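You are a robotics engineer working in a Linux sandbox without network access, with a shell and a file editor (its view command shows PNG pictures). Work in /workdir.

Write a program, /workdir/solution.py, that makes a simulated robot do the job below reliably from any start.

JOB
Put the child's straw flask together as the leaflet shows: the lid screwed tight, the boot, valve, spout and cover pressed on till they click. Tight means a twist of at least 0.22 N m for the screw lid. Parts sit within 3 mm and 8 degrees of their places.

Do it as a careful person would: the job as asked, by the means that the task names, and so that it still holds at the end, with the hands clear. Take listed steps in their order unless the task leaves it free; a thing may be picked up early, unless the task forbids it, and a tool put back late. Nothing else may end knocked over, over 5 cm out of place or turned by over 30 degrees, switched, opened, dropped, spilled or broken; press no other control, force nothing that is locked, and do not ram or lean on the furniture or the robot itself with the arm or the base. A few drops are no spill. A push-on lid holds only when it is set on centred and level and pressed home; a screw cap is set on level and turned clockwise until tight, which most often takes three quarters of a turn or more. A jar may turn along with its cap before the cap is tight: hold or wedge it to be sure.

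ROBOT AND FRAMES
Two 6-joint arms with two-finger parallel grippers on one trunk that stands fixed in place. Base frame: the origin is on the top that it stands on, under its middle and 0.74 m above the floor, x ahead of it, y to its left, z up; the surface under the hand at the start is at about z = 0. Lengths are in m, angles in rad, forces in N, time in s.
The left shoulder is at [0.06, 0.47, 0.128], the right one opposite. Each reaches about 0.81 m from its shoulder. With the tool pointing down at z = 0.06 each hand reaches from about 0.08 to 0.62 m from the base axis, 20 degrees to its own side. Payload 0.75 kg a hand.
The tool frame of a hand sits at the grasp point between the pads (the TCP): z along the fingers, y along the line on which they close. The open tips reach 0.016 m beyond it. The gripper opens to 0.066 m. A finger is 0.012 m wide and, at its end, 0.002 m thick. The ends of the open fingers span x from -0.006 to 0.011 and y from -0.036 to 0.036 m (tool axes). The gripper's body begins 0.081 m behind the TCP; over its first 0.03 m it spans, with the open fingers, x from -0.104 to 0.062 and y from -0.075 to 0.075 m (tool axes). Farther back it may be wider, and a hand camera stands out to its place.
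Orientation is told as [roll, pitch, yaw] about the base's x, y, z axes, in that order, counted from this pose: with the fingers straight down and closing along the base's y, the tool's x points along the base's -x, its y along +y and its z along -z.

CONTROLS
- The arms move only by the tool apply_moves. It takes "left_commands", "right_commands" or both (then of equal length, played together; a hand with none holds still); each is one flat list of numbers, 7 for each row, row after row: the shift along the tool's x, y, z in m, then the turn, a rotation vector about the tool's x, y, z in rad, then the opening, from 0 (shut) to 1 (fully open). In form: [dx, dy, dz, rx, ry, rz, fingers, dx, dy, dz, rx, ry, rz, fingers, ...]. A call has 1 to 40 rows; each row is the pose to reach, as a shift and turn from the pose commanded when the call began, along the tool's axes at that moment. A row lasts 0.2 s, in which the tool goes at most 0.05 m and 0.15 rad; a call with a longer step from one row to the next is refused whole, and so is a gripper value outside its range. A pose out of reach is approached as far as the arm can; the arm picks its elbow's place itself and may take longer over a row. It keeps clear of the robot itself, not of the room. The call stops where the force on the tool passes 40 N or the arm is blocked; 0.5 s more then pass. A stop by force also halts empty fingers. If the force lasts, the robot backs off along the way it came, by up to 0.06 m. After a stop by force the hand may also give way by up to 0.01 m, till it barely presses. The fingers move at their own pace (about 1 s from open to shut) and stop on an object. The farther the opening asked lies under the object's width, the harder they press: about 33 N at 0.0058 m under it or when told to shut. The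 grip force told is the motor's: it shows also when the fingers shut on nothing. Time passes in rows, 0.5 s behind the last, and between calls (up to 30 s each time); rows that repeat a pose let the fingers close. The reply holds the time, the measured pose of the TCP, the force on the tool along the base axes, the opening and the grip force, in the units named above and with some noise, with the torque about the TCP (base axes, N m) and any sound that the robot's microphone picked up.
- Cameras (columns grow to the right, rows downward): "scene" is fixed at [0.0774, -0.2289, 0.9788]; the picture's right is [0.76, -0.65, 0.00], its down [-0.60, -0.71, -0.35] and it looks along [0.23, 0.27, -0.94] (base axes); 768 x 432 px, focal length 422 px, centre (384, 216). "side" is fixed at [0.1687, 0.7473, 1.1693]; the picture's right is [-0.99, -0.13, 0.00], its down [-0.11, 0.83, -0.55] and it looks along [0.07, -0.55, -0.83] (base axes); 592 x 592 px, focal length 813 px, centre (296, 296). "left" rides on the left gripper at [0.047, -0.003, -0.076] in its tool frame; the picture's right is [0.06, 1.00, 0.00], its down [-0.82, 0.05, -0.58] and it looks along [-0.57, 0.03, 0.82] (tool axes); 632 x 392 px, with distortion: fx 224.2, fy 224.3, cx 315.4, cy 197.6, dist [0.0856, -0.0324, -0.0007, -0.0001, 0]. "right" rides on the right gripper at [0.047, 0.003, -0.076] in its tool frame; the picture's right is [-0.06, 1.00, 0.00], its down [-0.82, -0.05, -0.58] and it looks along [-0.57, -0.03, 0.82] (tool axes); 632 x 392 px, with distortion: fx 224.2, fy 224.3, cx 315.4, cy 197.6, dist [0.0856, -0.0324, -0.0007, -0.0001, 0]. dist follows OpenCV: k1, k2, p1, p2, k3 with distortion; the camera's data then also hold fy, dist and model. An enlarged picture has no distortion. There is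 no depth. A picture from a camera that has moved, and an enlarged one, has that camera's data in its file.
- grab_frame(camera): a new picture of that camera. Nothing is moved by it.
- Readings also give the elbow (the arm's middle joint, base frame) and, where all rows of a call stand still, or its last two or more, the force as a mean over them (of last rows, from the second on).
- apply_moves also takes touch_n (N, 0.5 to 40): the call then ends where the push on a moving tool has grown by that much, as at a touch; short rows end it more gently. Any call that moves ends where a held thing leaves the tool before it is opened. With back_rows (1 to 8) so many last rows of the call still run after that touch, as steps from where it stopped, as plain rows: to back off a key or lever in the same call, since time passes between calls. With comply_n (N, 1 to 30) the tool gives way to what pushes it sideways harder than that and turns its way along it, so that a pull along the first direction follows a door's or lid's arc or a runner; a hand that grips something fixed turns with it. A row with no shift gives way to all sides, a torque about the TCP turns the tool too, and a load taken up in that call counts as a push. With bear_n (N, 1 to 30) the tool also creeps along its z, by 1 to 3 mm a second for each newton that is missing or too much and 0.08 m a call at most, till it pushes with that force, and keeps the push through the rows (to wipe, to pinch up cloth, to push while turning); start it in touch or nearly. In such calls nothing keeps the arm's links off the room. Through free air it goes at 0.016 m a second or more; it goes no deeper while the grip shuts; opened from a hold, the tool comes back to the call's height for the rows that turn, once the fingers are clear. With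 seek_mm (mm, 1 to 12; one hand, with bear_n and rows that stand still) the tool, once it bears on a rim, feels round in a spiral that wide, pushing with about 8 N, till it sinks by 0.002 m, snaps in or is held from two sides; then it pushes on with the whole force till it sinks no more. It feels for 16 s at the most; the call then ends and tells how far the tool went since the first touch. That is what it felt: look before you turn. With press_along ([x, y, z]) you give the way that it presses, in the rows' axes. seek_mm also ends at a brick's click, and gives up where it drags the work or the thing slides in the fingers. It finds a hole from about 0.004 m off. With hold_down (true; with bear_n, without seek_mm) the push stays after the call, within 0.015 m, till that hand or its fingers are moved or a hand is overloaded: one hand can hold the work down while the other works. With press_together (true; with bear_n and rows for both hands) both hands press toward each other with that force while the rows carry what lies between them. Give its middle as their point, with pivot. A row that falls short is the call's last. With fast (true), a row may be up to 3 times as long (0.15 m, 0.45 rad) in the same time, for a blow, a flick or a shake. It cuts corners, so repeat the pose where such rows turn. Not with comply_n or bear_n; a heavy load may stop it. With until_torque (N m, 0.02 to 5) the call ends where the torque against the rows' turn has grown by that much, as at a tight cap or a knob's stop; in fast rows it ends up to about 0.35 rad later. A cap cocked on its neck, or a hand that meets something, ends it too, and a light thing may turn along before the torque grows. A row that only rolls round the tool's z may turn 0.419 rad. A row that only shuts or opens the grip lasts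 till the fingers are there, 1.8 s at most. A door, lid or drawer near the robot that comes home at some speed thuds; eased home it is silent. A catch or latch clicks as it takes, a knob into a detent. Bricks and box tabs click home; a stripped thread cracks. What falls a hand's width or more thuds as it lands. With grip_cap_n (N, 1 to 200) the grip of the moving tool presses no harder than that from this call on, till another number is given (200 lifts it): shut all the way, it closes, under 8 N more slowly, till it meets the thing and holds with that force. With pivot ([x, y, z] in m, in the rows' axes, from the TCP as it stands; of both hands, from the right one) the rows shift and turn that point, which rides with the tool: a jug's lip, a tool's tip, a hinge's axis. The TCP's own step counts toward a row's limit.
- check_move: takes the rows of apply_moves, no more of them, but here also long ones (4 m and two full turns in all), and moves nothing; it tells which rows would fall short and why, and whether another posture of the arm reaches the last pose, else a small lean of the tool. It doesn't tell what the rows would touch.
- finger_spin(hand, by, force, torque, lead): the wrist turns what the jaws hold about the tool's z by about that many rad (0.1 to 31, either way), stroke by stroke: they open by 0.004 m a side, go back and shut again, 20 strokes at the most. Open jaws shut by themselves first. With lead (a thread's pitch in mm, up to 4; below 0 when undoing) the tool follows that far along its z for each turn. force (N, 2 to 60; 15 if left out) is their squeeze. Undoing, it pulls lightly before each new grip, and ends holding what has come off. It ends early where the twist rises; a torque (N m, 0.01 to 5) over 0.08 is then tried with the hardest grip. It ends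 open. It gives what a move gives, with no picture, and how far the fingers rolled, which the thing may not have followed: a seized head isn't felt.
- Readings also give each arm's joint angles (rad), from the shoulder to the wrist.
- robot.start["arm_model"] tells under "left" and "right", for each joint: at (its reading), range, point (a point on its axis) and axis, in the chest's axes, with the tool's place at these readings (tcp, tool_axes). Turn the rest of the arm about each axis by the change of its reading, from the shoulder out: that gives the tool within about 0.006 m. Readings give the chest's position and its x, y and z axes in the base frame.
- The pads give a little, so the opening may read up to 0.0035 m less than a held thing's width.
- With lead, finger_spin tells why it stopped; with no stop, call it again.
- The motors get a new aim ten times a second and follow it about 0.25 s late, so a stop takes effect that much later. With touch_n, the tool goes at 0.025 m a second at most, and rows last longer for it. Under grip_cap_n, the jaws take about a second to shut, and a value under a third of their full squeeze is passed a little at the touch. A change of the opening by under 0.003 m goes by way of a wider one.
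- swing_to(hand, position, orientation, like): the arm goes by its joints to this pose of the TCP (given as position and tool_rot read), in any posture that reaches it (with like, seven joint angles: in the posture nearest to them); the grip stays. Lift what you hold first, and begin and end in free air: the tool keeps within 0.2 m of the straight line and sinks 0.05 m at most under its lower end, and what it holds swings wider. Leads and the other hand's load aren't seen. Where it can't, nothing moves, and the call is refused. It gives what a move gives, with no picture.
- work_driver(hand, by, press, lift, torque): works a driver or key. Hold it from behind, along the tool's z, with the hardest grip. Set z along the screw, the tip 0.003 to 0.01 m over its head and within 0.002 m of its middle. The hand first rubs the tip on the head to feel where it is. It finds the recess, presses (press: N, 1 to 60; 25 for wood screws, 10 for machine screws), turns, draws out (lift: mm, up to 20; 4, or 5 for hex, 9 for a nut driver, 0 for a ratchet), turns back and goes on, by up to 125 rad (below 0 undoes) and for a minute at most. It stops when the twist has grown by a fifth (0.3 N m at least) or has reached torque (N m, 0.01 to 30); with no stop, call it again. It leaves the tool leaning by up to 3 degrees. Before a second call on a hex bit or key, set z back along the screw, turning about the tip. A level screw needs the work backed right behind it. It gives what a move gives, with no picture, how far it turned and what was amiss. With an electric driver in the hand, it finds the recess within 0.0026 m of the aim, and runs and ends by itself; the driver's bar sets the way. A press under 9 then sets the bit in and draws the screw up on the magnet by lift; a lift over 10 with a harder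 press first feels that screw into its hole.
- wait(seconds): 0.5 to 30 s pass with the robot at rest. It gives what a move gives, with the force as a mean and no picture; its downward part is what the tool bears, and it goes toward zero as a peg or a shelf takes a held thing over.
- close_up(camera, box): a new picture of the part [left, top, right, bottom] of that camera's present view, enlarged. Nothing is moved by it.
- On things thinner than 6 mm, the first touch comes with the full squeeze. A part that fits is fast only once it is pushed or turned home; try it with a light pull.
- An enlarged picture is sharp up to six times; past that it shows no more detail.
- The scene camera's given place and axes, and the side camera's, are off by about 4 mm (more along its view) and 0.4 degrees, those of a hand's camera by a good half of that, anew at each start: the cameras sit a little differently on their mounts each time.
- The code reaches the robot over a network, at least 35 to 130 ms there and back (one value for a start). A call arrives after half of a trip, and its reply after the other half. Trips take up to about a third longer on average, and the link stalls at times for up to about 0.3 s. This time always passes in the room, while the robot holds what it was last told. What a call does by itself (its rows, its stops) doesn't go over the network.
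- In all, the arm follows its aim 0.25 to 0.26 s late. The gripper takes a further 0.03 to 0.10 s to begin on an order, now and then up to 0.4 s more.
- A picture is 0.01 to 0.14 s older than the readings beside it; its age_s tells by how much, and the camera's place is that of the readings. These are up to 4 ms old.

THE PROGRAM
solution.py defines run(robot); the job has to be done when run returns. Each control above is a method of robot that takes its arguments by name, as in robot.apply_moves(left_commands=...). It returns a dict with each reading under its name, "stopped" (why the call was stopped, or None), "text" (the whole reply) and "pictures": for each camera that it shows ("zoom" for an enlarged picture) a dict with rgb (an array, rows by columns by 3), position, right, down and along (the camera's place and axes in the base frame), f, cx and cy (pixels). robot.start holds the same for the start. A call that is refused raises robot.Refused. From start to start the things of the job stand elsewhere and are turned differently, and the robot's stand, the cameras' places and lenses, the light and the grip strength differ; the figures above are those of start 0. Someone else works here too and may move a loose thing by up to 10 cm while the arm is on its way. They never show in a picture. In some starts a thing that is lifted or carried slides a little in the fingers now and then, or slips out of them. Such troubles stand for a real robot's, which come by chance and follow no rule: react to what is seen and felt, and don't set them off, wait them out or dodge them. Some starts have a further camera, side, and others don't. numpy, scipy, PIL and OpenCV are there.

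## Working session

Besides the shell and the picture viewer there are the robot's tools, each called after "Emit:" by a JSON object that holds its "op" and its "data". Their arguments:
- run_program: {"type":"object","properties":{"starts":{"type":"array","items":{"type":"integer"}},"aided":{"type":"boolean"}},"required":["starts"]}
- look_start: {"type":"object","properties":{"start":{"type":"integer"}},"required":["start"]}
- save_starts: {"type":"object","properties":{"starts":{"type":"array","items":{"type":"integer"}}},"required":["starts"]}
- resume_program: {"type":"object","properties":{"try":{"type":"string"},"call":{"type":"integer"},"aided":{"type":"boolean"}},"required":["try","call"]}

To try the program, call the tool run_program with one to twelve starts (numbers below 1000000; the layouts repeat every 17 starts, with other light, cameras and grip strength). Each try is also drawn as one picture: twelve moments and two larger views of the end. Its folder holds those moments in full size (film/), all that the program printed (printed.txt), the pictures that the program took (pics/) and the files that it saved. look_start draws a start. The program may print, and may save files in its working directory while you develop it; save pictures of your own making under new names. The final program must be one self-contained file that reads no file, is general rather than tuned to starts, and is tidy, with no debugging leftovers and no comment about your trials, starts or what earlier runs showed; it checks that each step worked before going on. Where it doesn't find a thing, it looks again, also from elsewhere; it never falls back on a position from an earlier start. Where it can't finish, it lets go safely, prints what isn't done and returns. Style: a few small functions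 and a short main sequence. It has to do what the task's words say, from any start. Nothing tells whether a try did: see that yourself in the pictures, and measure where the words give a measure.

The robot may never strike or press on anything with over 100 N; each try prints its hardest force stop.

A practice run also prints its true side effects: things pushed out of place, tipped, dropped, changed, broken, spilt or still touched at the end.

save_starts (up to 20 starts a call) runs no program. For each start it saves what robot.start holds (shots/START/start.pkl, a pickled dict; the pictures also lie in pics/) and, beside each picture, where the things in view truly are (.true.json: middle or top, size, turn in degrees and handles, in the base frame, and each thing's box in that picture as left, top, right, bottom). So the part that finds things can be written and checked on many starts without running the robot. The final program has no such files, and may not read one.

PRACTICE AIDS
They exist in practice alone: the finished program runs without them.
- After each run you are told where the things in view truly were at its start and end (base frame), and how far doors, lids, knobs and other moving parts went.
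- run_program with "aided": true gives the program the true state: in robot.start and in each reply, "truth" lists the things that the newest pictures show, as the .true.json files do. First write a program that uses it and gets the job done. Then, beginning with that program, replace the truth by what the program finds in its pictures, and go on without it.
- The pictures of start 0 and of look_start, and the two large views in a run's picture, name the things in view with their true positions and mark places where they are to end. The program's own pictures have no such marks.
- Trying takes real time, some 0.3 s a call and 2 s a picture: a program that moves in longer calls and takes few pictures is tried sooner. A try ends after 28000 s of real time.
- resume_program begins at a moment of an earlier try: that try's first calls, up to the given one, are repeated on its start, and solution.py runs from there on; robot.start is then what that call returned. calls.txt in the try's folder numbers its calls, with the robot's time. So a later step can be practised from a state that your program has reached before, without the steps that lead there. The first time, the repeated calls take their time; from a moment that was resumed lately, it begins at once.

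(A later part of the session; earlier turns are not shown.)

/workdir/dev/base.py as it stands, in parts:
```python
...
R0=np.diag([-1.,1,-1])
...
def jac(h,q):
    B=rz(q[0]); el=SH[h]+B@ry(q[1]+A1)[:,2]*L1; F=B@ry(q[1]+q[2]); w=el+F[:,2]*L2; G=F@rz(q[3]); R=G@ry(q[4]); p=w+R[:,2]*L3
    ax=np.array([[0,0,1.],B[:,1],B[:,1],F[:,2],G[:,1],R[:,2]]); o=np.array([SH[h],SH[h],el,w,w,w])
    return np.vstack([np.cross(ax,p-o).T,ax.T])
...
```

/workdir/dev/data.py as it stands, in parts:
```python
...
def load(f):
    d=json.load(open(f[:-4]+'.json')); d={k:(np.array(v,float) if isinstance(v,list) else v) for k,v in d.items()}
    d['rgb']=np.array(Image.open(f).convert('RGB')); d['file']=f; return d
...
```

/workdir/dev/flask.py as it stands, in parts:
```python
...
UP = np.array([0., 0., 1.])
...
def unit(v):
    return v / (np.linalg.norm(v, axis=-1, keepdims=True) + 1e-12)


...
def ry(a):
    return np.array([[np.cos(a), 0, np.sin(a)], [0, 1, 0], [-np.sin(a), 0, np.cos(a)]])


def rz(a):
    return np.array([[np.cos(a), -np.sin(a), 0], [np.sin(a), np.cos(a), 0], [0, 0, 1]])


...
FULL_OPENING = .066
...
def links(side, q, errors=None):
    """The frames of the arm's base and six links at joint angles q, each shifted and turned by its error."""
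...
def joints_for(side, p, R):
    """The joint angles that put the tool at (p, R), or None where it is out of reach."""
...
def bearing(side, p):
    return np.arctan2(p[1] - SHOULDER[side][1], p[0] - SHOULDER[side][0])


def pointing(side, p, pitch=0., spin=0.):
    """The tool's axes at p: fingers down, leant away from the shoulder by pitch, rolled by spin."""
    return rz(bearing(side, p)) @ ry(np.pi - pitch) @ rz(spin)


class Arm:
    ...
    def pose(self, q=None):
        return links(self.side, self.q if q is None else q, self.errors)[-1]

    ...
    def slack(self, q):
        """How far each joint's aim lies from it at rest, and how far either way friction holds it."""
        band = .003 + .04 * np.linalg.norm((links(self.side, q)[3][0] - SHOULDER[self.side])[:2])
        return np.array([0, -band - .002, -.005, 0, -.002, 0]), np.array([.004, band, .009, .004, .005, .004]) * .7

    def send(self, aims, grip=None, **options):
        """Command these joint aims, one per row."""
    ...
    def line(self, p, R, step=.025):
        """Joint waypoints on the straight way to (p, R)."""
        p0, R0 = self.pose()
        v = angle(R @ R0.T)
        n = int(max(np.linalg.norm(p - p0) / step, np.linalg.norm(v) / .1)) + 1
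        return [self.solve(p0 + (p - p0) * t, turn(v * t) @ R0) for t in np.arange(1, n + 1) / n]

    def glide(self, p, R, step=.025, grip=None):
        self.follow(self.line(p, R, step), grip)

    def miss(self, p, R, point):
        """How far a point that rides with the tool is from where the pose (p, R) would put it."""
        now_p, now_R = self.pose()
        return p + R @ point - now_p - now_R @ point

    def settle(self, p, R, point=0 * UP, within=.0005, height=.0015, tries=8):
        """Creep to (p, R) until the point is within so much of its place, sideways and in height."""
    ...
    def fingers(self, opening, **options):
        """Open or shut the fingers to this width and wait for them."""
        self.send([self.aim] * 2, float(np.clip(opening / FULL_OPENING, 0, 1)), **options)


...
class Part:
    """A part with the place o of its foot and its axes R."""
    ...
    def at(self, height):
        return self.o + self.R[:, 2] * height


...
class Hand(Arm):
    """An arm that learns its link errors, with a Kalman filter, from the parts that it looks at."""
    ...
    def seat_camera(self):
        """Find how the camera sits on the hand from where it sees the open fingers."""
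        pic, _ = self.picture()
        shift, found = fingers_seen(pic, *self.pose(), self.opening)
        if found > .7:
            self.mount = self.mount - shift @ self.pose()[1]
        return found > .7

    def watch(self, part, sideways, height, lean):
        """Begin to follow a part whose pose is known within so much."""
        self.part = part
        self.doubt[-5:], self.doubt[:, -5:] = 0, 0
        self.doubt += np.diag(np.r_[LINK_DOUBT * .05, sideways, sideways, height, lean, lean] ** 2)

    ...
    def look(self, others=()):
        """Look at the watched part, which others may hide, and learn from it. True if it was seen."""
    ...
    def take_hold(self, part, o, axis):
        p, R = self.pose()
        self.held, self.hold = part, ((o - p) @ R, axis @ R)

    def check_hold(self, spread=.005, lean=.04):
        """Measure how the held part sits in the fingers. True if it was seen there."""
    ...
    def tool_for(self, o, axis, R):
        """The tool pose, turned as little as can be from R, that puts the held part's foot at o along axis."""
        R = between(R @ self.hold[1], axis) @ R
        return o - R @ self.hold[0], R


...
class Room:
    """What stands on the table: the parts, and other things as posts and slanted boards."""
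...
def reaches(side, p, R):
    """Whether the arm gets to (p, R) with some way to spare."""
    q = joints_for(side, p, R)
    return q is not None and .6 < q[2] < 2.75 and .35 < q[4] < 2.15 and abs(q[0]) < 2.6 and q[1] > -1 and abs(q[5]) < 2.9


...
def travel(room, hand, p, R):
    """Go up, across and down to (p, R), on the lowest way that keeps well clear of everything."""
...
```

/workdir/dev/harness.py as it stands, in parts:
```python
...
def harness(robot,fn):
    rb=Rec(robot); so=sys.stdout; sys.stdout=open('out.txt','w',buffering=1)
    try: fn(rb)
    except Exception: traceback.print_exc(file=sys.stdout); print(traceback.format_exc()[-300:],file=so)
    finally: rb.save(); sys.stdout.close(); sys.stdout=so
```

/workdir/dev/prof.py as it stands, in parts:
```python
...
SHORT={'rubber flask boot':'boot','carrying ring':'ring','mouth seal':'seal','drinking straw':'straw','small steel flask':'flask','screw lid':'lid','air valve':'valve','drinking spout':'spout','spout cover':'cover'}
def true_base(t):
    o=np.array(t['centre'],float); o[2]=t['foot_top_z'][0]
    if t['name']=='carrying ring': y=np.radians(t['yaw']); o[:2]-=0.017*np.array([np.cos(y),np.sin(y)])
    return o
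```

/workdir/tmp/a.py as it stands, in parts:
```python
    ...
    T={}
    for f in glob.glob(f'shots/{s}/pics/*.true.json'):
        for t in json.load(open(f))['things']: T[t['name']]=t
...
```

```bash
cd /workdir && cat src/d_arm.py src/e_hand.py src/f_room.py; cat dev/harness.py dev/tr.py dev/build.py
```

```text
# ---------------------------------------------------------------- one arm

SHOULDER = dict(left=np.array([.06, .47, .128]), right=np.array([.06, -.47, .128]))
SIGNS = dict(left=np.array([-1, 1, 1, -1, 1, -1]), right=np.ones(6))
UPPER_ARM, FOREARM, HAND = np.array([.06, 0, .3]), .3, .1997
CAMERA = np.array([.047, 0, -.076])
FULL_OPENING = .066
LINK_DOUBT = np.array([[5, 3, 1.5, 6, 7, 12], [1, 1, 1, 11, 5, 10], [1, 1, 1, 3, 4, 8], [1, 1, 1, 11, 27, 35],
                       [1, 1, .5, 4, 10, 20], [.5, 1, 1, 9, 8, 40], [.7, .7, .7, 5, 5, 8]]).ravel() / 1000


def links(side, q, errors=None):
    """The frames of the arm's base and six links at joint angles q, each shifted and turned by its error."""
    p, R, frames = SHOULDER[side], LEVEL, []
    chain = zip((LEVEL, rz(q[0]), ry(q[1]), ry(q[2]), rz(q[3]), ry(q[4]), rz(q[5])),
                (0 * UP, 0 * UP, UPPER_ARM, FOREARM * UP, 0 * UP, 0 * UP, HAND * UP))
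    for i, (joint, link) in enumerate(chain):
        R = R @ joint
        p = p + R @ link
        if errors is not None:
            p, R = p + R @ errors[6 * i:6 * i + 3], R @ turn(errors[6 * i + 3:6 * i + 6])
        frames.append((p, R))
    return frames


def joints_for(side, p, R):
    """The joint angles that put the tool at (p, R), or None where it is out of reach."""
    w = p - HAND * R[:, 2] - SHOULDER[side]
    upper, slant = np.linalg.norm(UPPER_ARM), np.arctan2(UPPER_ARM[0], UPPER_ARM[2])
    c = (w @ w - upper ** 2 - FOREARM ** 2) / (2 * upper * FOREARM)
    if abs(c) > .995:
        return None
    waist, bend = np.arctan2(w[1], w[0]), np.arccos(c)
    lift = np.arctan2(np.hypot(w[0], w[1]), w[2]) - np.arctan2(FOREARM * np.sin(bend), upper + FOREARM * np.cos(bend))
    M = (rz(waist) @ ry(lift + bend)).T @ R
    return np.array([waist, lift - slant, bend + slant, np.arctan2(M[1, 2], M[0, 2]), np.arccos(np.clip(M[2, 2], -1, 1)),
                     np.arctan2(M[2, 1], -M[2, 0])])


def bearing(side, p):
    return np.arctan2(p[1] - SHOULDER[side][1], p[0] - SHOULDER[side][0])


def pointing(side, p, pitch=0., spin=0.):
    """The tool's axes at p: fingers down, leant away from the shoulder by pitch, rolled by spin."""
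    return rz(bearing(side, p)) @ ry(np.pi - pitch) @ rz(spin)


class Arm:
    """Moves one arm by its true pose: the read pose corrected by what its camera has taught it."""

    def __init__(self, robot, side):
        self.robot, self.side = robot, side
        self.errors, self.mount = np.zeros(len(LINK_DOUBT)), np.zeros(3)
        self.grip, self.heard = 1., ''
        self.sense(robot.start)
        self.aim = self.q + self.slack(self.q)[0]

    def sense(self, reply):
        side = self.side
        self.read = (np.array(reply[side + '_position']),
                     Rotation.from_euler('xyz', reply[side + '_tool_rot']).as_matrix() @ ry(np.pi))
        self.q = joints_for(side, *self.read)
        if self.q is None:
            self.q = np.delete(reply[side + '_joint angles'], 2) * SIGNS[side]
        self.opening, self.force = reply[side + '_opening'], np.array(reply[side + '_force'])
        self.torque, self.stopped = np.array(reply[side + '_wrist_torque']), reply.get('stopped')
        self.heard += reply.get('text', '')
        return reply

    def pose(self, q=None):
        return links(self.side, self.q if q is None else q, self.errors)[-1]

    def solve(self, p, R):
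        """The joint readings at which the tool truly is at (p, R)."""
        want_p, want_R = p, R
        for _ in range(4):
            q = joints_for(self.side, want_p, want_R)
            if q is None:
                raise Trouble('a place is out of reach')
            got_p, got_R = self.pose(q)
            want_p, want_R = want_p + p - got_p, R @ got_R.T @ want_R
        return q

    def slack(self, q):
        """How far each joint's aim lies from it at rest, and how far either way friction holds it."""
        band = .003 + .04 * np.linalg.norm((links(self.side, q)[3][0] - SHOULDER[self.side])[:2])
        return np.array([0, -band - .002, -.005, 0, -.002, 0]), np.array([.004, band, .009, .004, .005, .004]) * .7

    def send(self, aims, grip=None, **options):
        """Command these joint aims, one per row."""
        self.grip = self.grip if grip is None else grip
        for first in range(0, len(aims), 40):
            p0, R0 = links(self.side, self.aim)[-1]
            rows = []
            for self.aim in aims[first:first + 40]:
                p, R = links(self.side, self.aim)[-1]
                rows += [*((p - p0) @ R0), *angle(R0.T @ R), self.grip]
            self.sense(self.robot.apply_moves(**{self.side + '_commands': [float(x) for x in rows]}, **options))
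            if self.stopped:
                self.aim = self.q + self.slack(self.q)[0]
                return

    def follow(self, path, grip=None):
        """Take the joints through path in free air, leading each by its friction."""
        last, aims = self.q, []
        lag, band = self.slack(last)
        lead = np.clip(self.aim - last - lag, -2.5 * band, 2.5 * band)
        for q in path:
            lag, band = self.slack(q)
            lead, last = np.clip(lead + 4 * (q - last), np.minimum(-band, lead), np.maximum(band, lead)), q
            aims.append(q + lag + lead)
        self.send(aims, grip)
        if self.stopped:
            raise Trouble(f'the {self.side} arm was stopped: {self.stopped}')

    def line(self, p, R, step=.025):
        """Joint waypoints on the straight way to (p, R)."""
        p0, R0 = self.pose()
        v = angle(R @ R0.T)
        n = int(max(np.linalg.norm(p - p0) / step, np.linalg.norm(v) / .1)) + 1
        return [self.solve(p0 + (p - p0) * t, turn(v * t) @ R0) for t in np.arange(1, n + 1) / n]

    def glide(self, p, R, step=.025, grip=None):
        self.follow(self.line(p, R, step), grip)

    def miss(self, p, R, point):
        """How far a point that rides with the tool is from where the pose (p, R) would put it."""
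        now_p, now_R = self.pose()
        return p + R @ point - now_p - now_R @ point

    def settle(self, p, R, point=0 * UP, within=.0005, height=.0015, tries=8):
        """Creep to (p, R) until the point is within so much of its place, sideways and in height."""
        for _ in range(tries):
            miss = self.miss(p, R, point)
            if np.hypot(*miss[:2]) < within and abs(miss[2]) < height and np.linalg.norm(angle(R @ self.pose()[1].T)) < .012:
                return True
            self.glide(p, R, .01)
        return False

    def fingers(self, opening, **options):
        """Open or shut the fingers to this width and wait for them."""
        self.send([self.aim] * 2, float(np.clip(opening / FULL_OPENING, 0, 1)), **options)


# ---------------------------------------------------------------- an arm with its camera

class Part:
    """A part with the place o of its foot and its axes R."""

    def __init__(self, name, o, R=LEVEL):
        self.name, self.shape, self.o, self.R = name, SHAPES[name], np.array(o, float), R

    def at(self, height):
        return self.o + self.R[:, 2] * height


def zoom_on(robot, camera, pic, points, margin):
    """An enlarged picture of these points, which pic tells where to find; None if they are out of view."""
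    size, uv = np.array(pic['rgb'].shape[1::-1]), project(pic, points)
    low, high = np.clip(uv.min(0) - margin, 0, size), np.clip(uv.max(0) + margin, 0, size)
    if (high - low).min() < 8:
        return None
    half = np.maximum((high - low) / 2, size / 12)
    middle = np.clip((low + high) / 2, half, size - half)
    return robot.close_up(camera=camera, box=[int(x) for x in np.r_[middle - half, middle + half]])['pictures']['zoom']


class Hand(Arm):
    """An arm that learns its link errors, with a Kalman filter, from the parts that it looks at."""

    def __init__(self, robot, side):
        super().__init__(robot, side)
        pic, (p, R) = robot.start['pictures'][side], self.read
        self.lens, self.eye, self.eye_axes = pic, (pic['position'] - p) @ R, R.T @ self.axes(pic)
        self.doubt = np.diag(np.r_[LINK_DOUBT, np.zeros(5)] ** 2)
        self.part = self.held = self.hold = None

    @staticmethod
    def axes(pic):
        return np.column_stack([pic['right'], pic['down'], pic['along']])

    def placed(self, pic):
        """The picture with the camera's true place in it."""
        p, R = self.pose()
        right, down, along = (R @ self.eye_axes).T
        keep = {k: pic[k] for k in ('rgb', 'f', 'fy', 'cx', 'cy', 'dist') if k in pic}
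        return dict(keep, position=p + R @ (self.eye + self.mount), right=right, down=down, along=along)

    def picture(self, points=None, margin=0):
        """A new picture, enlarged on the points if there are any, and a test for what the fingers cover."""
        if points is None:
            pic = self.robot.grab_frame(camera=self.side)['pictures'][self.side]
        else:
            pic = zoom_on(self.robot, self.side, self.placed(self.lens), points, margin)
        if pic is None:
            return self.picture()
        R = self.axes(pic) @ self.eye_axes.T
        q = joints_for(self.side, pic['position'] - R @ self.eye, turn(angle(R)))
        self.q = self.q if q is None else q
        pic = self.placed(pic)
        return pic, finger_veil(pic, *self.pose(), self.opening)

    def seat_camera(self):
        """Find how the camera sits on the hand from where it sees the open fingers."""
        pic, _ = self.picture()
        shift, found = fingers_seen(pic, *self.pose(), self.opening)
        if found > .7:
            self.mount = self.mount - shift @ self.pose()[1]
        return found > .7

    def watch(self, part, sideways, height, lean):
        """Begin to follow a part whose pose is known within so much."""
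        self.part = part
        self.doubt[-5:], self.doubt[:, -5:] = 0, 0
        self.doubt += np.diag(np.r_[LINK_DOUBT * .05, sideways, sideways, height, lean, lean] ** 2)

    def sensitivity(self):
        """How the watched part's seen pose changes with the link errors and its own pose."""
        columns = []
        for p, R in links(self.side, self.q, self.errors):
            columns += [np.r_[-axis, 0, 0] for axis in R.T]
            columns += [np.r_[-np.cross(axis, self.part.o - p), -axis[:2]] for axis in R.T]
        return np.column_stack(columns + list(np.eye(5)))

    def look(self, others=()):
        """Look at the watched part, which others may hide, and learn from it. True if it was seen."""
        part, H = self.part, self.sensitivity()
        expected = H @ self.doubt @ H.T
        top = np.column_stack([LEVEL, np.cross(LEVEL[:2], UP * part.shape.height * .7).T])
        spread = .003 + 2.5 * np.sqrt(np.linalg.eigvalsh(top @ expected @ top.T).max())
        lean = .004 + np.sqrt(expected[3:, 3:].trace())
        distance = np.linalg.norm(part.at(part.shape.height) - self.placed(self.lens)['position'])
        pic, fingers = self.picture(part.shape.hull(part.o, part.R), 3 + spread / distance * self.lens['f'])
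        veil = behind(pic, fingers, [*others, self.carried()] if self.held else others)
        found, o, R, information = locate(pic, part.shape, part.o, part.R, spread, lean, veil)
        change = np.r_[o - part.o, np.cross(part.R[:, 2], R[:, 2])[:2]]
        noise = np.linalg.inv(information + np.eye(5)) + np.diag([.0002, .0002, .0003, .003, .003]) ** 2
        inverse = np.linalg.inv(expected + noise)
        trace('look', self, part, pic, veil, found, o, R, change, change @ inverse @ change, spread, lean)
        if found < .55 or change @ inverse @ change > 30:
            return False
        gain = self.doubt @ H.T @ inverse
        step, self.doubt = gain @ change, self.doubt - gain @ H @ self.doubt
        self.errors = self.errors + step[:-5]
        part.o, part.R = part.o + step[-5:-2], between(UP, turn([*step[-2:], 0]) @ part.R[:, 2])
        return True

    def carried(self):
        """The held part, at its present place."""
        (p, R), (o, axis) = self.pose(), self.hold
        self.held.o, self.held.R = p + R @ o, between(UP, R @ axis)
        return self.held

    def take_hold(self, part, o, axis):
        p, R = self.pose()
        self.held, self.hold = part, ((o - p) @ R, axis @ R)

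    def check_hold(self, spread=.005, lean=.04):
        """Measure how the held part sits in the fingers. True if it was seen there."""
        part = self.carried()
        pic, veil = self.picture(part.shape.hull(part.o, part.R), 3 + spread * 10 * self.lens['f'])
        part = self.carried()
        found, o, R, _ = locate(pic, part.shape, part.o, part.R, spread, lean, veil)
        trace('hold', self, part, pic, veil, found, o, R, np.r_[o - part.o, np.cross(part.R[:, 2], R[:, 2])[:2]], 0, spread, lean)
        if found > .55:
            self.take_hold(part, o, R[:, 2])
        return found > .55

    def tool_for(self, o, axis, R):
        """The tool pose, turned as little as can be from R, that puts the held part's foot at o along axis."""
        R = between(R @ self.hold[1], axis) @ R
        return o - R @ self.hold[0], R


def behind(pic, fingers, parts):
    """A test for the points that the fingers or these parts hide."""
    def veil(P):
        eye, hidden = pic['position'], fingers(P)
        for part in parts:
            for way in (pic['right'], -pic['right'], pic['down'], -pic['down']):
                reach = part.shape.hit(part.o, part.R, eye, unit(P + way * .0008 - eye))[0]
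                hidden |= reach < np.linalg.norm(P - eye, axis=1) - .001
        return hidden
    return veil


# ---------------------------------------------------------------- keeping clear

def block(xs, ys, zs):
    """Points 2 cm apart or closer that fill a box given in mm."""
    axes = [np.linspace(low, high, int(np.ceil((high - low) / 20)) + 1) / 1000 for low, high in (xs, ys, zs)]
    return np.stack(np.meshgrid(*axes), -1).reshape(-1, 3)


FINGER_POINTS = np.vstack([block(xs, ys, (z, z)) for xs, ys, z in (
    ((-2, 8), (0, 2), 16), ((-7, 11), (1, 8), 0), ((-13, 16), (3, 16), -20), ((-20, 22), (4, 35), -40), ((-27, 28), (6, 42), -60))])
BODY_POINTS = np.vstack([block((-45, 62), (-75, 75), (-81, -81)), block((-105, -45), (-35, 35), (-81, -81)),
                         block((-45, 65), (-80, 80), (-120, -120)), block((-135, -45), (-35, 35), (-120, -120)),
                         block((-60, 45), (-40, 40), (-160, -160)), block((-40, 40), (-40, 40), (-210, -210))])
POLE = (0, 0, .05, 2)                                      # posts are (x, y, radius, top)
BASES = [(.06, y, .105, .03) for y in (.47, -.47)] + [(.06, y, .07, .2) for y in (.47, -.47)]


class Room:
    """What stands on the table: the parts, and other things as posts and slanted boards."""

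    def __init__(self):
        self.parts, self.posts, self.boards = {}, [POLE] + BASES, []

    def clearance(self, P, ignore=()):
        """The least distance from the points P to anything but the ignored parts."""
        posts = self.posts + [(*part.o[:2], part.shape.radius, part.o[2] + part.shape.height)
                              for part in self.parts.values() if part not in ignore]
        x, y, radius, top = np.array(posts).T
        gaps = [np.maximum(np.hypot(P[:, :1] - x, P[:, 1:2] - y) - radius, P[:, 2:] - top).min()]
        gaps += [(P @ normals.T - levels).max(1).min() for normals, levels in self.boards]
        return min(gaps)

    def gap(self, hand, p, R, opening, ignore=()):
        """The clearance of a hand at (p, R) with what it holds."""
        finger = FINGER_POINTS + [0, opening / 2, 0]
        P = [finger, finger * [1, -1, 1], BODY_POINTS]
        if hand.held:
            P.append(hand.held.shape.hull(hand.hold[0], between(UP, hand.hold[1])))
        return self.clearance(np.vstack(P) @ R.T + p, [*ignore, hand.held])


def reaches(side, p, R):
    """Whether the arm gets to (p, R) with some way to spare."""
    q = joints_for(side, p, R)
    return q is not None and .6 < q[2] < 2.75 and .35 < q[4] < 2.15 and abs(q[0]) < 2.6 and q[1] > -1 and abs(q[5]) < 2.9


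def sweep(corners):
    """Joint waypoints through these postures."""
    path = []
    for a, b in zip(corners, corners[1:]):
        n = int(max(abs(b - a)[:3].sum() / .07, abs(b - a).sum() / .12)) + 1
        path += [a + (b - a) * t for t in np.arange(1, n + 1) / n]
    return path


def travel(room, hand, p, R):
    """Go up, across and down to (p, R), on the lowest way that keeps well clear of everything."""
    (p0, R0), best, shoulder = hand.pose(), None, SHOULDER[hand.side]
    opening = hand.opening if hand.held else hand.grip * FULL_OPENING
    for height in np.arange(max(.06, min(p0[2], p[2])), .4, .025):
        for radius in (1, .36, .28):
            ends = []
            for at, axes in ((p0, R0), (p, R)):
                out = (at - shoulder) * [1, 1, 0]
                up = np.r_[at[:2], max(at[2], height)]
                way = [(at + (up - at) * t, axes) for t in np.linspace(0, 1, int((up[2] - at[2]) / .03) + 2)]
                way = [pose for pose in way if reaches(hand.side, *pose)] or way[:1]
                ends.append(way + [(up - out * max(0, 1 - radius / np.linalg.norm(out)), axes)] * (radius < 1))
            try:
                rise, fall = ([hand.solve(*pose) for pose in way] for way in ends)
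            except Trouble:
                continue
            across = sweep(rise[-1 - (radius < 1):] + fall[::-1][:1 + (radius < 1)])
            gap = min(room.gap(hand, *hand.pose(q), opening) for q in across)
            if best is None or gap > best[0] + .002:
                best = gap, sweep([hand.q] + rise[1:] + fall[::-1])
        if best and best[0] > min(.035, *(room.gap(hand, *pose, opening) - .003 for pose in ((p0, R0), (p, R))), .035) > .02:
            break
    if best is None or best[0] < 0:
        raise Trouble(f'the {hand.side} hand has no clear way')
    trace('travel', hand, best[0], len(best[1]))
    hand.follow(best[1])

"""dev harness: logs every call, sends prints to out.txt"""
import sys,pickle,traceback,numpy as np
from base import Rec
np.set_printoptions(precision=2,suppress=True,linewidth=200)
def harness(robot,fn):
    rb=Rec(robot); so=sys.stdout; sys.stdout=open('out.txt','w',buffering=1)
    try: fn(rb)
    except Exception: traceback.print_exc(file=sys.stdout); print(traceback.format_exc()[-300:],file=so)
    finally: rb.save(); sys.stdout.close(); sys.stdout=so
import numpy as np,os,pickle
from PIL import Image
from dbg import draw
N=[0]; SAVE=[True]
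def trace(kind,*a):
    if kind in('look','hold'):
        hand,part,pic,veil,found,o,R,change,chi,spread,lean=a; N[0]+=1
        print(' %s#%d c%d %s %s found %.2f change %s chi %.1f spread %.1f lean %.0f'%(kind,N[0],len(hand.robot.log)-1,hand.side[0],part.name,found,(change*1e3).round(1).tolist(),chi,spread*1e3,lean*1e3))
        if SAVE[0]:
            os.makedirs('v',exist_ok=True); Image.fromarray(draw(pic,part.shape,o,R,veil)).save('v/%03d.jpg'%N[0],quality=88)
    elif kind=='travel': print(' travel',a[0].side[0],'gap %.0f rows %d'%(a[1]*1e3,a[2]))
    else: print(' ',kind,*a)
import glob,re,sys
s=''.join(open(f).read() for f in sorted(glob.glob('/workdir/src/[a-z]_*.py'))).rstrip()+'\n'
open('/workdir/dev/flask.py','w').write(s.replace("\nUP = ","\nfrom tr import trace\nUP = ",1))
if 'final' in sys.argv: open('/workdir/solution.py','w').write(re.sub(r'(?m)^ *trace\(.*\n','',s))
```

```bash
cd /workdir && cat dev/base.py dev/prof.py dev/dbg.py mont.py solution.py; ls runs; cat shots/4/*.true.json | head -c 3000; ls shots/4 shots/4/pics
```

```text
import numpy as np, pickle, time
from scipy.spatial.transform import Rotation as Rot
R0=np.diag([-1.,1,-1])
def rpy2R(r): return Rot.from_euler('xyz',r).as_matrix()@R0
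def R2rpy(R): return Rot.from_matrix(R@R0).as_euler('xyz')
class Rec:
    """Logs every call and reply."""
    def __init__(s,robot):
        s.r=robot; s.log=[('start',{},s.slim(robot.start))]; s.last=robot.start; s.start=robot.start; s.Refused=robot.Refused
    def slim(s,r):
        d=dict(r); d['pictures']={c:{k:v for k,v in p.items() if k!='rgb'} for c,p in r.get('pictures',{}).items()}; return d
    def __getattr__(s,n):
        def f(**k):
            r=getattr(s.r,n)(**k); s.log.append((n,k,s.slim(r)))
            if 'left_position' in r: s.last=r
            return r
        return f
    def save(s): pickle.dump(s.log,open('log.pkl','wb'))
def pose(r,h): return np.array(r[h+'_position']),rpy2R(r[h+'_tool_rot'])
def rz(a): c,s=np.cos(a),np.sin(a); return np.array([[c,-s,0],[s,c,0],[0,0,1.]])
def ry(a): c,s=np.cos(a),np.sin(a); return np.array([[c,0,s],[0,1.,0],[-s,0,c]])
SG={'left':np.array([-1,1,1,-1,1,-1.]),'right':np.ones(6)}
SH={'left':np.array([.06,.47,.128]),'right':np.array([.06,-.47,.128])}
L1,A1,L2,L3=np.hypot(.3,.06),np.arctan2(.06,.3),0.3,0.1997
def fk(h,q):
    B=rz(q[0]); el=SH[h]+B@ry(q[1]+A1)[:,2]*L1; F=B@ry(q[1]+q[2]); w=el+F[:,2]*L2
    R=F@rz(q[3])@ry(q[4])@rz(q[5]); return w+R[:,2]*L3,R
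def wrap(a): return (a+np.pi)%(2*np.pi)-np.pi
def ik(h,p,R):
    w=p-R[:,2]*L3-SH[h]; q1=np.arctan2(w[1],w[0]); r=np.hypot(w[0],w[1]); D=np.hypot(r,w[2])
    c=(D*D-L1*L1-L2*L2)/(2*L1*L2)
    if abs(c)>1: return None
    b=np.arccos(c); a=np.arctan2(r,w[2])-np.arctan2(L2*np.sin(b),L1+L2*np.cos(b))
    M=(rz(q1)@ry(a+b)).T@R
    return np.array([q1,a-A1,b+A1,np.arctan2(M[1,2],M[0,2]),np.arccos(np.clip(M[2,2],-1,1)),np.arctan2(M[2,1],-M[2,0])])
def joints(r,h): return np.delete(np.array(r[h+'_joint angles']),2)*SG[h]
def tool(az,pitch=0.,spin=0.): return rz(az)@ry(np.pi-pitch)@rz(spin)
def azim(h,p): return np.arctan2(p[1]-SH[h][1],p[0]-SH[h][0])
class Arm:
    def __init__(s,rb,h): s.rb=rb; s.h=h; s.p,s.R=pose(rb.last,h); s.g=1.
    def swing(s,p,R):
        r=s.rb.swing_to(hand=s.h,position=[float(x) for x in p],orientation=[float(x) for x in R2rpy(R)]); s.p,s.R=np.array(p,float),R; return r
    def rows(s,poses,g=None,**k):
        if g is not None: s.g=g
        out=[]
        for p,R in poses: out+=[*(s.R.T@(p-s.p)),*Rot.from_matrix(s.R.T@R).as_rotvec(),s.g]
        r=s.rb.apply_moves(**{s.h+'_commands':[float(x) for x in out]},**k); s.p,s.R=poses[-1]
        if r['stopped']: print('STOP',r['stopped'])
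        return r
    def line(s,p,R=None,step=0.04,hold=0,g=None,**k):
        R=s.R if R is None else R; p=np.array(p,float); v=Rot.from_matrix(s.R.T@R).as_rotvec()
        n=int(max(1,np.ceil(np.linalg.norm(p-s.p)/step),np.ceil(np.linalg.norm(v)/0.14)))
        return s.rows([(s.p+(p-s.p)*t,s.R@Rot.from_rotvec(v*t).as_matrix()) for t in list(np.arange(1,n+1)/n)+[1]*hold],g,**k)
def proj(pic,P):
    d=np.asarray(P,float)-pic['position']; z=d@pic['along']
    return np.stack([pic['cx']+pic['f']*(d@pic['right'])/z,pic['cy']+pic['f']*(d@pic['down'])/z],-1)
def jac(h,q):
    B=rz(q[0]); el=SH[h]+B@ry(q[1]+A1)[:,2]*L1; F=B@ry(q[1]+q[2]); w=el+F[:,2]*L2; G=F@rz(q[3]); R=G@ry(q[4]); p=w+R[:,2]*L3
    ax=np.array([[0,0,1.],B[:,1],B[:,1],F[:,2],G[:,1],R[:,2]]); o=np.array([SH[h],SH[h],el,w,w,w])
    return np.vstack([np.cross(ax,p-o).T,ax.T])
def fused(r,h):
    q=joints(r,h); p,R=pose(r,h); p2,R2=fk(h,q); J=jac(h,q)
    w=np.r_[[1/.0001]*3,[1/.0006]*3]; A=np.vstack([J*w[:,None],np.eye(6)/.0006])
    b=np.r_[w*np.r_[p-p2,Rot.from_matrix(R@R2.T).as_rotvec()],np.zeros(6)]
    return q+np.linalg.lstsq(A,b,rcond=None)[0]
import numpy as np
PR=dict(
boot=[(0,0),(31,0),(31,21.3),(30.3,22),(29.5,22),(28,19),(28,3),(0,3)],
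flask=[(0,0),(26.5,0),(27.5,1),(27.5,89),(26.5,90),(20,90),(20,102),(20.8,103),(20.8,114.5),(19.8,116),(18,116),(18,5),(0,5)],
ring=[(23.5,0),(27.5,0),(27.5,9.3),(26.8,10),(22,10),(22,2),(23.5,0)],
seal=[(6.5,0),(15,0),(17.5,5),(17.5,8),(21,8),(21,11.3),(20.3,12),(8.5,12),(6.5,8),(6.5,0)],
lid=[(0,0),(28,0),(28,22.3),(27.3,23),(24.5,23),(24.5,29),(23.5,31),(7,31),(7,37),(6.3,38),(5.3,38),(4.3,36),(4.3,20),(0,20)],
straw=[(0,0),(2.5,0),(3.5,2),(3.5,122),(7,122),(7,129),(6,130),(2.3,130),(2.3,100),(0,100)],
spout=[(0,0),(10.5,0),(10.5,16),(5.5,20),(5,31),(3.8,33),(2,33),(2,20),(0,20)],
valve=[(0,0),(6,0),(6,11),(5,12),(0,12)],
cover=[(0,0),(28,0),(28,42),(26,46),(0,46)])
PR={k:np.array(v,float)/1e3 for k,v in PR.items()}
COL=dict(boot='dark',flask='teal',ring='orange',seal='white',lid='yellow',straw='green',spout='blue',valve='red',cover='orange')
SHORT={'rubber flask boot':'boot','carrying ring':'ring','mouth seal':'seal','drinking straw':'straw','small steel flask':'flask','screw lid':'lid','air valve':'valve','drinking spout':'spout','spout cover':'cover'}
def true_base(t):
    o=np.array(t['centre'],float); o[2]=t['foot_top_z'][0]
    if t['name']=='carrying ring': y=np.radians(t['yaw']); o[:2]-=0.017*np.array([np.cos(y),np.sin(y)])
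    return o
import numpy as np,cv2
from PIL import Image
def draw(pic,S,o,R,veil=None,img=None,col=None):
    img=pic['rgb'].copy() if img is None else img
    e=S.edges(o,R,pic,veil,5)
    for p,ou in zip(e['uv']-.5,e['border']): cv2.circle(img,(int(p[0]*8),int(p[1]*8)),7,col or((255,0,255) if ou else (0,255,255)),-1,cv2.LINE_AA,3)
    return img
import sys
from PIL import Image, ImageDraw
def mont(out, files, cols=2, scale=1.0, label=True):
    ims=[Image.open(f).convert('RGB') if isinstance(f,str) else f for f in files]
    ims=[im.resize((int(im.width*scale),int(im.height*scale)),Image.LANCZOS) for im in ims]
    w=max(i.width for i in ims);h=max(i.height for i in ims)
    rows=(len(ims)+cols-1)//cols
    W=Image.new('RGB',(w*cols,h*rows))
    d=ImageDraw.Draw(W)
    for i,im in enumerate(ims):
        W.paste(im,((i%cols)*w,(i//cols)*h))
        if label and isinstance(files[i],str): d.text(((i%cols)*w+3,(i//cols)*h+3),files[i].split('/')[-1],fill=(255,0,255))
    W.save(out)
if __name__=='__main__':
    mont(sys.argv[1],sys.argv[4:],int(sys.argv[2]),float(sys.argv[3]))
import sys,os; sys.path.insert(0,'/workdir/dev')
from harness import *
from flask import *
def run(robot): harness(robot,main)
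CFG={1:(8,.9,0),2:(8,.9,2),3:(2,.9,0),4:(2,.9,2),5:(8,.55,0),6:(8,.55,2),7:(1,1.1,1),8:(3,.7,1)}
def main(rb):
    G,B,HOLD=CFG[int(os.getcwd().split('start')[-1])]
    class A2(Arm):
        def slack(s,q):
            l,b=Arm.slack(s,q); return l,b/.9*B
        def follow(self, path, grip=None, **options):
            start = last = self.q
            lag, band = self.slack(last)
            lead, aims = self.aim - last - lag, []
            wide=band/B*1.3
            for q in path:
                lag, band = self.slack(q)
                new=lead + G * (q - last); lead, last = np.clip(new, np.minimum(-band,lead), np.maximum(band,lead)), q
                aims.append(q + lag + lead)
            self.send(aims+aims[-1:]*HOLD, grip, **options)
            self.aim = self.q + lag + np.clip(self.aim - self.q - lag, -wide*1.5, wide*1.5)
    rng=np.random.default_rng(1)
    A={h:A2(rb,h) for h in('left','right')}
    p=np.array([.3,.47,.3]); A['left'].swing(p,pointing('left',p))
    a=A['right']; M=[]
    for k in range(24):
        p=np.array([.22,-.05,.25])+rng.normal(0,.004,3); R=pointing('right',p); m=[]
        for i in range(4): a.glide(p,R,.02); m.append(np.r_[a.miss(p,R,UP*.02)@R,angle(R@a.pose()[1].T)@R])
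        for i in range(2): p=p-[0,0,.005]; a.glide(p,R,.005); m.append(np.r_[a.miss(p,R,UP*.02)@R,angle(R@a.pose()[1].T)@R])
        M.append(m)
    M=np.array(M[1:])*1e3; print(G,B,HOLD); print(np.sqrt((M**2).mean(0)).T[:5].round(1).tolist()); print('  share<.5',(np.hypot(M[...,0],M[...,1])<.5).mean(0))
002_start5
003_start5
004_start5
005_start22
005_start39
005_start5
006_start5
007_start10
007_start19
007_start38
007_start7
008_start12
008_start14
008_start3
008_start9
009_start3
010_start3
011_start3
012_start1
012_start2
012_start3
012_start4
012_start5
012_start6
012_start7
012_start8
shots/4:
pics
start.pkl

shots/4/pics:
000_left.json
000_left.png
000_left.true.json
000_right.json
000_right.png
000_right.true.json
000_scene.json
000_scene.png
000_scene.true.json
000_side.json
000_side.png
000_side.true.jsoncat: 'shots/4/*.true.json': No such file or directory
```

View /workdir/start0/pics/000_scene.png

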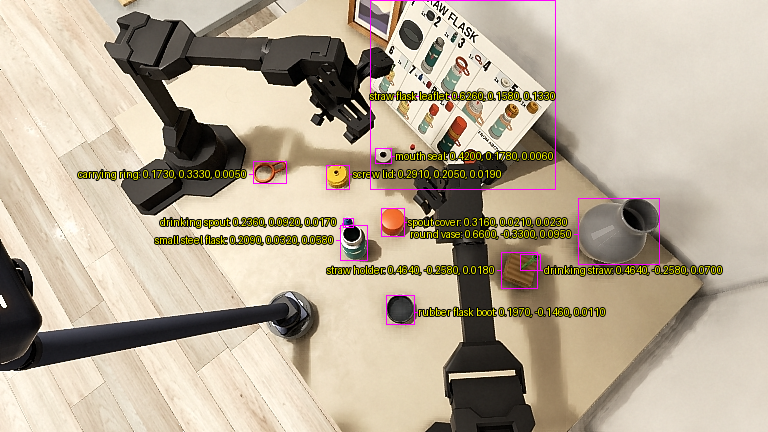

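```bash
cd /workdir && python3 - <<'E'
import json,glob,sys,numpy as np,pickle
sys.path.insert(0,'dev')
from prof import *
L={}
for s in range(17):
    T={}
    for f in glob.glob(f'shots/{s}/pics/*.true.json'):
        d=json.load(open(f))
        d=d if isinstance(d,list) else d.get('things',d)
        for t in d: T[t['name']]=t
    L[s]=T
    print(s,' '.join('%s(%.0f,%.0f)'%(SHORT.get(n,n.split()[-1]),t['centre'][0]*100,t['centre'][1]*100) for n,t in sorted(T.items(),key=lambda x:list(SHORT).index(x[0]) if x[0] in SHORT else 99)))
print(L[4]['screw lid'],L[4]['carrying ring'])
pickle.dump(L,open('tmp/layouts.pkl','wb'))
E
ls runs/011_start3 runs/008_start3 runs/010_start3| head -40; df -h /workdir | tail -1
```

```text
0 boot(20,-15) ring(17,33) seal(42,18) straw(46,-26) flask(21,3) lid(29,20) valve(50,15) spout(24,9) cover(32,2) holder(46,-26) leaflet(63,16) vase(66,-33)
1 boot(21,8) ring(10,25) seal(37,24) straw(35,-32) flask(24,39) lid(27,-8) valve(43,-36) spout(34,-3) cover(20,-28) leaflet(54,6) holder(35,-32) vase(61,-38)
2 boot(21,8) ring(23,34) seal(13,16) straw(25,-36) flask(10,29) lid(24,-26) valve(19,-3) spout(23,-1) cover(8,-28) frame(53,46) leaflet(43,9) holder(25,-36) vase(51,-38)
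3 boot(27,-18) ring(33,22) seal(42,19) straw(39,-32) flask(30,-1) lid(15,0) valve(21,4) spout(31,-30) cover(33,-45) leaflet(59,-4) holder(39,-32) vase(61,-43)
4 boot(22,-16) ring(23,31) seal(25,-7) straw(23,-42) flask(23,8) lid(4,-20) valve(32,-16) spout(30,4) cover(26,-27) leaflet(50,-4) holder(23,-43) vase(56,-48)
5 boot(7,-32) ring(9,18) seal(22,14) straw(28,-37) flask(18,-22) lid(21,-9) valve(31,-6) spout(24,-28) cover(18,1) frame(53,36) vase(51,-48) holder(28,-37) leaflet(47,-6) mill(52,80)
6 boot(30,4) ring(12,2) seal(14,13) straw(21,-41) flask(23,31) lid(26,-31) valve(31,-39) spout(29,-12) cover(26,-22) leaflet(51,0) holder(21,-41) vase(56,-43) frame(58,41)
7 boot(42,-17) ring(26,30) seal(37,14) straw(37,-30) flask(22,10) lid(27,-17) valve(35,-8) spout(32,1) cover(18,-23) holder(37,-30) leaflet(59,-8) vase(61,-43) frame(63,41)
8 boot(16,11) ring(22,23) seal(24,5) straw(26,-45) flask(36,-13) lid(27,-18) valve(30,4) spout(32,-28) cover(14,-19) leaflet(55,-0) holder(26,-45) frame(58,36) vase(56,-48)
9 boot(34,-10) ring(36,17) seal(18,17) straw(40,-40) flask(24,6) lid(25,-37) valve(42,5) spout(31,-21) cover(18,-6) leaflet(60,-2) holder(40,-40)
10 boot(33,-13) ring(20,24) seal(42,24) straw(28,-34) flask(37,10) lid(27,14) valve(36,-2) spout(20,11) cover(14,-8) holder(28,-34) leaflet(59,10) vase(61,-38)
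11 boot(24,10) ring(25,-7) seal(20,33) straw(28,-34) flask(13,1) lid(35,-18) valve(43,-36) spout(20,0) cover(35,-2) leaflet(54,-6) holder(28,-34) frame(58,41) vase(56,-43)
12 boot(28,-23) ring(33,7) seal(23,12) straw(39,-34) flask(36,-7) lid(14,-34) valve(29,-13) spout(11,-2) cover(24,-1) leaflet(56,-2) holder(39,-34) vase(61,-43)
13 boot(27,-9) ring(27,19) seal(36,6) straw(27,-46) flask(6,11) lid(24,3) valve(10,-10) spout(38,-21) cover(22,-24) leaflet(52,-7) holder(27,-46) vase(56,-53) frame(58,31)
14 boot(27,-6) ring(58,16) seal(43,3) straw(28,-50) flask(20,27) lid(38,-15) valve(41,-31) spout(34,-33) cover(27,-22) holder(28,-50) leaflet(65,-17) frame(68,31)
15 boot(10,-18) ring(46,33) seal(17,3) straw(46,-26) flask(36,12) lid(31,-18) valve(22,17) spout(56,-23) cover(36,1) holder(46,-26) leaflet(64,1) frame(68,41) vase(66,-43)
16 boot(15,-21) ring(14,16) seal(24,37) straw(11,-32) flask(15,-9) lid(17,26) valve(25,5) spout(-7,-10) cover(18,1) leaflet(45,6) vase(46,-38) holder(11,-32) frame(48,46)
{'name': 'screw lid', 'centre': [0.035, -0.2, 0.019], 'size': [0.056, 0.056, 0.038], 'yaw': -136.0, 'tilt': 0, 'foot_top_z': [0.0, 0.038]} {'name': 'carrying ring', 'centre': [0.234, 0.308, 0.005], 'size': [0.089, 0.055, 0.01], 'yaw': 41.0, 'tilt': 0, 'foot_top_z': [0.0, 0.01], 'box': [570, 15, 639, 104]}
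runs/008_start3:
calls.txt
film
film.png
log.pkl
out.txt
pics
printed.txt
solution.py
views.pkl

runs/010_start3:
calls.txt
film
film.png
log.pkl
out.txt
pics
printed.txt
solution.py

runs/011_start3:
calls.txt
film
film.png
log.pkl
out.txt
pics
printed.txt
solution.py
/dev/vda        252G  3.8G   78G   5% /
```

```bash
cd /workdir && python3 - <<'E'
import re
s=open('src/d_arm.py').read()
s=s.replace("""        lead = np.clip(self.aim - last - lag, -2.5 * band, 2.5 * band)
""","""        lead = np.clip(self.aim - last - lag, -2.5 * band, 2.5 * band)
        self.aim = last + lag + lead
""")
s=s.replace("""def pointing(side, p, pitch=0., spin=0.):
    \"\"\"The tool's axes at p: fingers down, leant away from the shoulder by pitch, rolled by spin.\"\"\"
    return rz(bearing(side, p)) @ ry(np.pi - pitch) @ rz(spin)
""","""def pointing(side, p, pitch=0., heading=0.):
    \"\"\"The tool's axes at p: fingers down, leant away from the shoulder by pitch, then turned by heading.\"\"\"
    return rz(bearing(side, p) + heading) @ ry(np.pi - pitch)
""")
s=s.replace("""            if self.stopped:
                self.aim = self.q""","""            if self.stopped or 'bear_n' in options:
                self.aim = self.q""")
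open('src/d_arm.py','w').write(s)
s=open('src/f_room.py').read()
s=s.replace("""        if best and best[0] > min(.035, *(room.gap(hand, *pose, opening) - .003 for pose in ((p0, R0), (p, R))), .035) > .02:
""","""        if best and best[0] > .03:
""")
open('src/f_room.py','w').write(s)
E
cat > dev/x1.py <<'E'
"""aided physics experiment helpers"""
import os,pickle,numpy as np
from flask import *
from prof import SHORT,true_base
from base import jac
TIP=np.array([.003,0,.0155])
HEIGHT=dict(boot=.006,flask=.097,ring=.003,seal=.005,lid=.008,straw=.120,spout=.005,valve=.003,cover=.022)
WIDTH=dict(boot=.062,flask=.042,ring=.055,seal=.042,lid=.056,straw=.014,spout=.021,valve=.012,cover=.056)
def truth(rb,*names,cam='scene'):
    r=rb.grab_frame(camera=cam); T={SHORT.get(t['name'],t['name']):t for t in r['truth']}
    for n in names:
        if n in T: t=T[n]; print('   truth',n,t['centre'],'yaw',t['yaw'],'tilt',t['tilt'],t['foot_top_z'],{k:v for k,v in t.items() if k not in('name','centre','yaw','tilt','foot_top_z','size','box')})
        else: print('   truth',n,'not in view')
    return T
def say(h,what=''):
    r=h.robot.last; t=r['text']
    print(' c%d %s p %s F %s T %s open %.1f grip %.0f stop %s'%(len(h.robot.log)-1,what,(h.pose()[0]*1e3).round(1),h.force,h.torque,h.opening*1e3,r[h.side+'_finger_force'],r['stopped']),[l for l in t.split('\n') if not l.startswith(('left_','right_','chest','clock'))][:4], {k:v for k,v in r.items() if 'sound' in k or 'heard' in k})
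def save(name,rb,*state):
    for h in state[0].values(): h.robot=None
    pickle.dump(state,open(name+'.pkl','wb'))
    for h in state[0].values(): h.robot=rb
    print('== checkpoint',name,'call',len(rb.log)-1)
def load(path,rb):
    st=pickle.load(open(path,'rb'))
    for h in st[0].values(): h.robot=rb
    return st
def setup(rb):
    hands={s:Hand(rb,s) for s in('left','right')}; room=Room()
    L=pickle.load(open('/workdir/tmp/layouts.pkl','rb'))[int(os.getcwd().split('start')[-1])%17]
    for n,t in L.items():
        if n in SHORT: room.parts[SHORT[n]]=Part(SHORT[n],true_base(t)); room.parts[SHORT[n]].yaw=np.radians(t['yaw'])
        elif 'leaflet' in n: room.boards.append((np.array([[-np.cos(.6),0,np.sin(.6)]]),np.array([-(t['centre'][0]-.1)*np.cos(.6)])))
        elif 'holder' not in n: room.posts.append((*t['centre'][:2],max(t['size'][:2])/2,t['size'][2]))
    for h in hands.values(): print('seat',h.seat_camera(),h.mount*1e3)
    return hands,room
def park(room,h):
    p=np.array([.25,.47*(1 if h.side=='left' else -1),.28]); travel(room,h,p,pointing(h.side,p))
def lookposes(part,p,R):
    top=part.o[2]+part.shape.height; back=unit(R[:,0]*[1,1,0])
    return [np.r_[p[:2],top+.016+up]+back*b for b,up in((.06,.07),(.02,.02))]
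def pick(room,h,part,pitch=0,headings=np.arange(-2.4,2.5,.2),cap=200):
    opening=min(.066,WIDTH[part.name]+.02); best=None
    for a in headings:
        R=pointing(h.side,part.o,pitch,a); p=part.at(HEIGHT[part.name])-R@TIP
        way=[p]+lookposes(part,p,R)
        if not all(reaches(h.side,w,R) for w in way): continue
        gap=min(room.gap(h,w,R,opening,[part]) for w in way); sc=min(gap,.03)-abs(a)*.003
        if best is None or sc>best[0]: best=sc,a,R,gap
    _,a,R,gap=best; print('pick',part.name,'heading %.1f gap %.0f'%(a,gap*1e3))
    h.grip=opening/FULL_OPENING; h.watch(part,.006,.0005,.002)
    others=[q for q in room.parts.values() if q is not part and np.linalg.norm(q.o-part.o)<.15]
    travel(room,h,lookposes(part,part.at(HEIGHT[part.name])-R@TIP,R)[0],R); h.look(others)
    h.glide(lookposes(part,part.at(HEIGHT[part.name])-R@TIP,R)[1],R); h.look(others)
    p=part.at(HEIGHT[part.name])-R@TIP; top=part.o[2]+part.shape.height
    print('  settle',h.settle(np.r_[p[:2],top+.016+.006],R,TIP,.001,.003)); 
    h.glide(p+UP*.002,R,.01); print('  settle',h.settle(p,R,TIP,.001,.0012),h.miss(p,R,TIP)*1e3); say(h,'at grasp')
    h.fingers(0,grip_cap_n=cap); say(h,'shut')
    h.take_hold(part,part.o,part.R[:,2]); h.hold[0][1]=0
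    p,R=h.pose(); h.glide(p+UP*.03,R,.01); say(h,'lifted')
    print('  hold before',h.hold[0]*1e3,h.hold[1]*1e3); h.check_hold(); print('  hold after',h.hold[0]*1e3,h.hold[1]*1e3)
def aim_at(room,h,target,seat,clear,pitch=0,heading=0,others=(),views=((.09,.03),(.075,.005)),local=0*UP):
    """hover the held part with its foot clear above the seat"""
    R=pointing(h.side,target.o,pitch,heading); back=unit(R[:,0]*[1,1,0]); h.watch(target,.004,.001,.003)
    for i,(b,up) in enumerate(views):
        p,R=h.tool_for(target.at(clear+up)+back*b,UP,R)
        travel(room,h,p,R) if i==0 else h.glide(p,R)
        h.look(others)
    h.check_hold(); print('  hold',h.hold[0]*1e3,h.hold[1]*1e3)
    p,R=h.tool_for(target.at(clear)+local,target.R[:,2],R); h.glide(p+UP*.002,R,.015)
    print('  settle',h.settle(p,R,h.hold[0]),h.miss(p,R,h.hold[0])*1e3); say(h,'hover')
    return h.tool_for(target.at(seat)+local,target.R[:,2],R)
def release(h,opening=.066,up=.04):
    h.fingers(opening); say(h,'open'); h.held=None; p,R=h.pose(); h.glide(p+UP*up,R,.01)
E
cat > solution.py <<'E'
import sys,os; sys.path.insert(0,'/workdir/dev')
from harness import *
from x1 import *
def run(robot): harness(robot,main)
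def main(rb):
    hands,room=setup(rb); P=room.parts; s=int(os.getcwd().split('start')[-1])
    side={4:'right',9:'right',6:'left',8:'left'}[s]
    h=hands[side]; park(room,hands['left' if side=='right' else 'right'])
    pick(room,h,P['flask'],pitch={4:.3,9:.3}.get(s,0)); truth(rb,'flask','boot',cam=side)
    p,R=aim_at(room,h,P['boot'],.004,.028,pitch={4:.3,9:.3}.get(s,0)); truth(rb,'flask','boot')
    save('hover',rb,hands,room,p,R)
    h.glide(p+UP*.008,R,.005); say(h,'in'); truth(rb,'flask','boot')
    for k in range(12):
        h.send(h.line(*links(h.side,h.aim)[-1])[:0]+[joints_for(h.side,links(h.side,h.aim)[-1][0]-UP*.004,links(h.side,h.aim)[-1][1])]*2); say(h,'press'); print('      aim-q',(h.aim-h.q)*1e3,'tau',jac(h.side,h.q).T@np.r_[h.force,h.torque])
        if 'click' in rb.last['text'] or h.stopped: break
    print(rb.last['text']); truth(rb,'flask','boot')
    h.send([h.q+h.slack(h.q)[0]]*2); say(h,'relax'); release(h); truth(rb,'flask','boot')
    save('boot',rb,hands,room)
E
python3 dev/build.py
```

```text
(no output)
```

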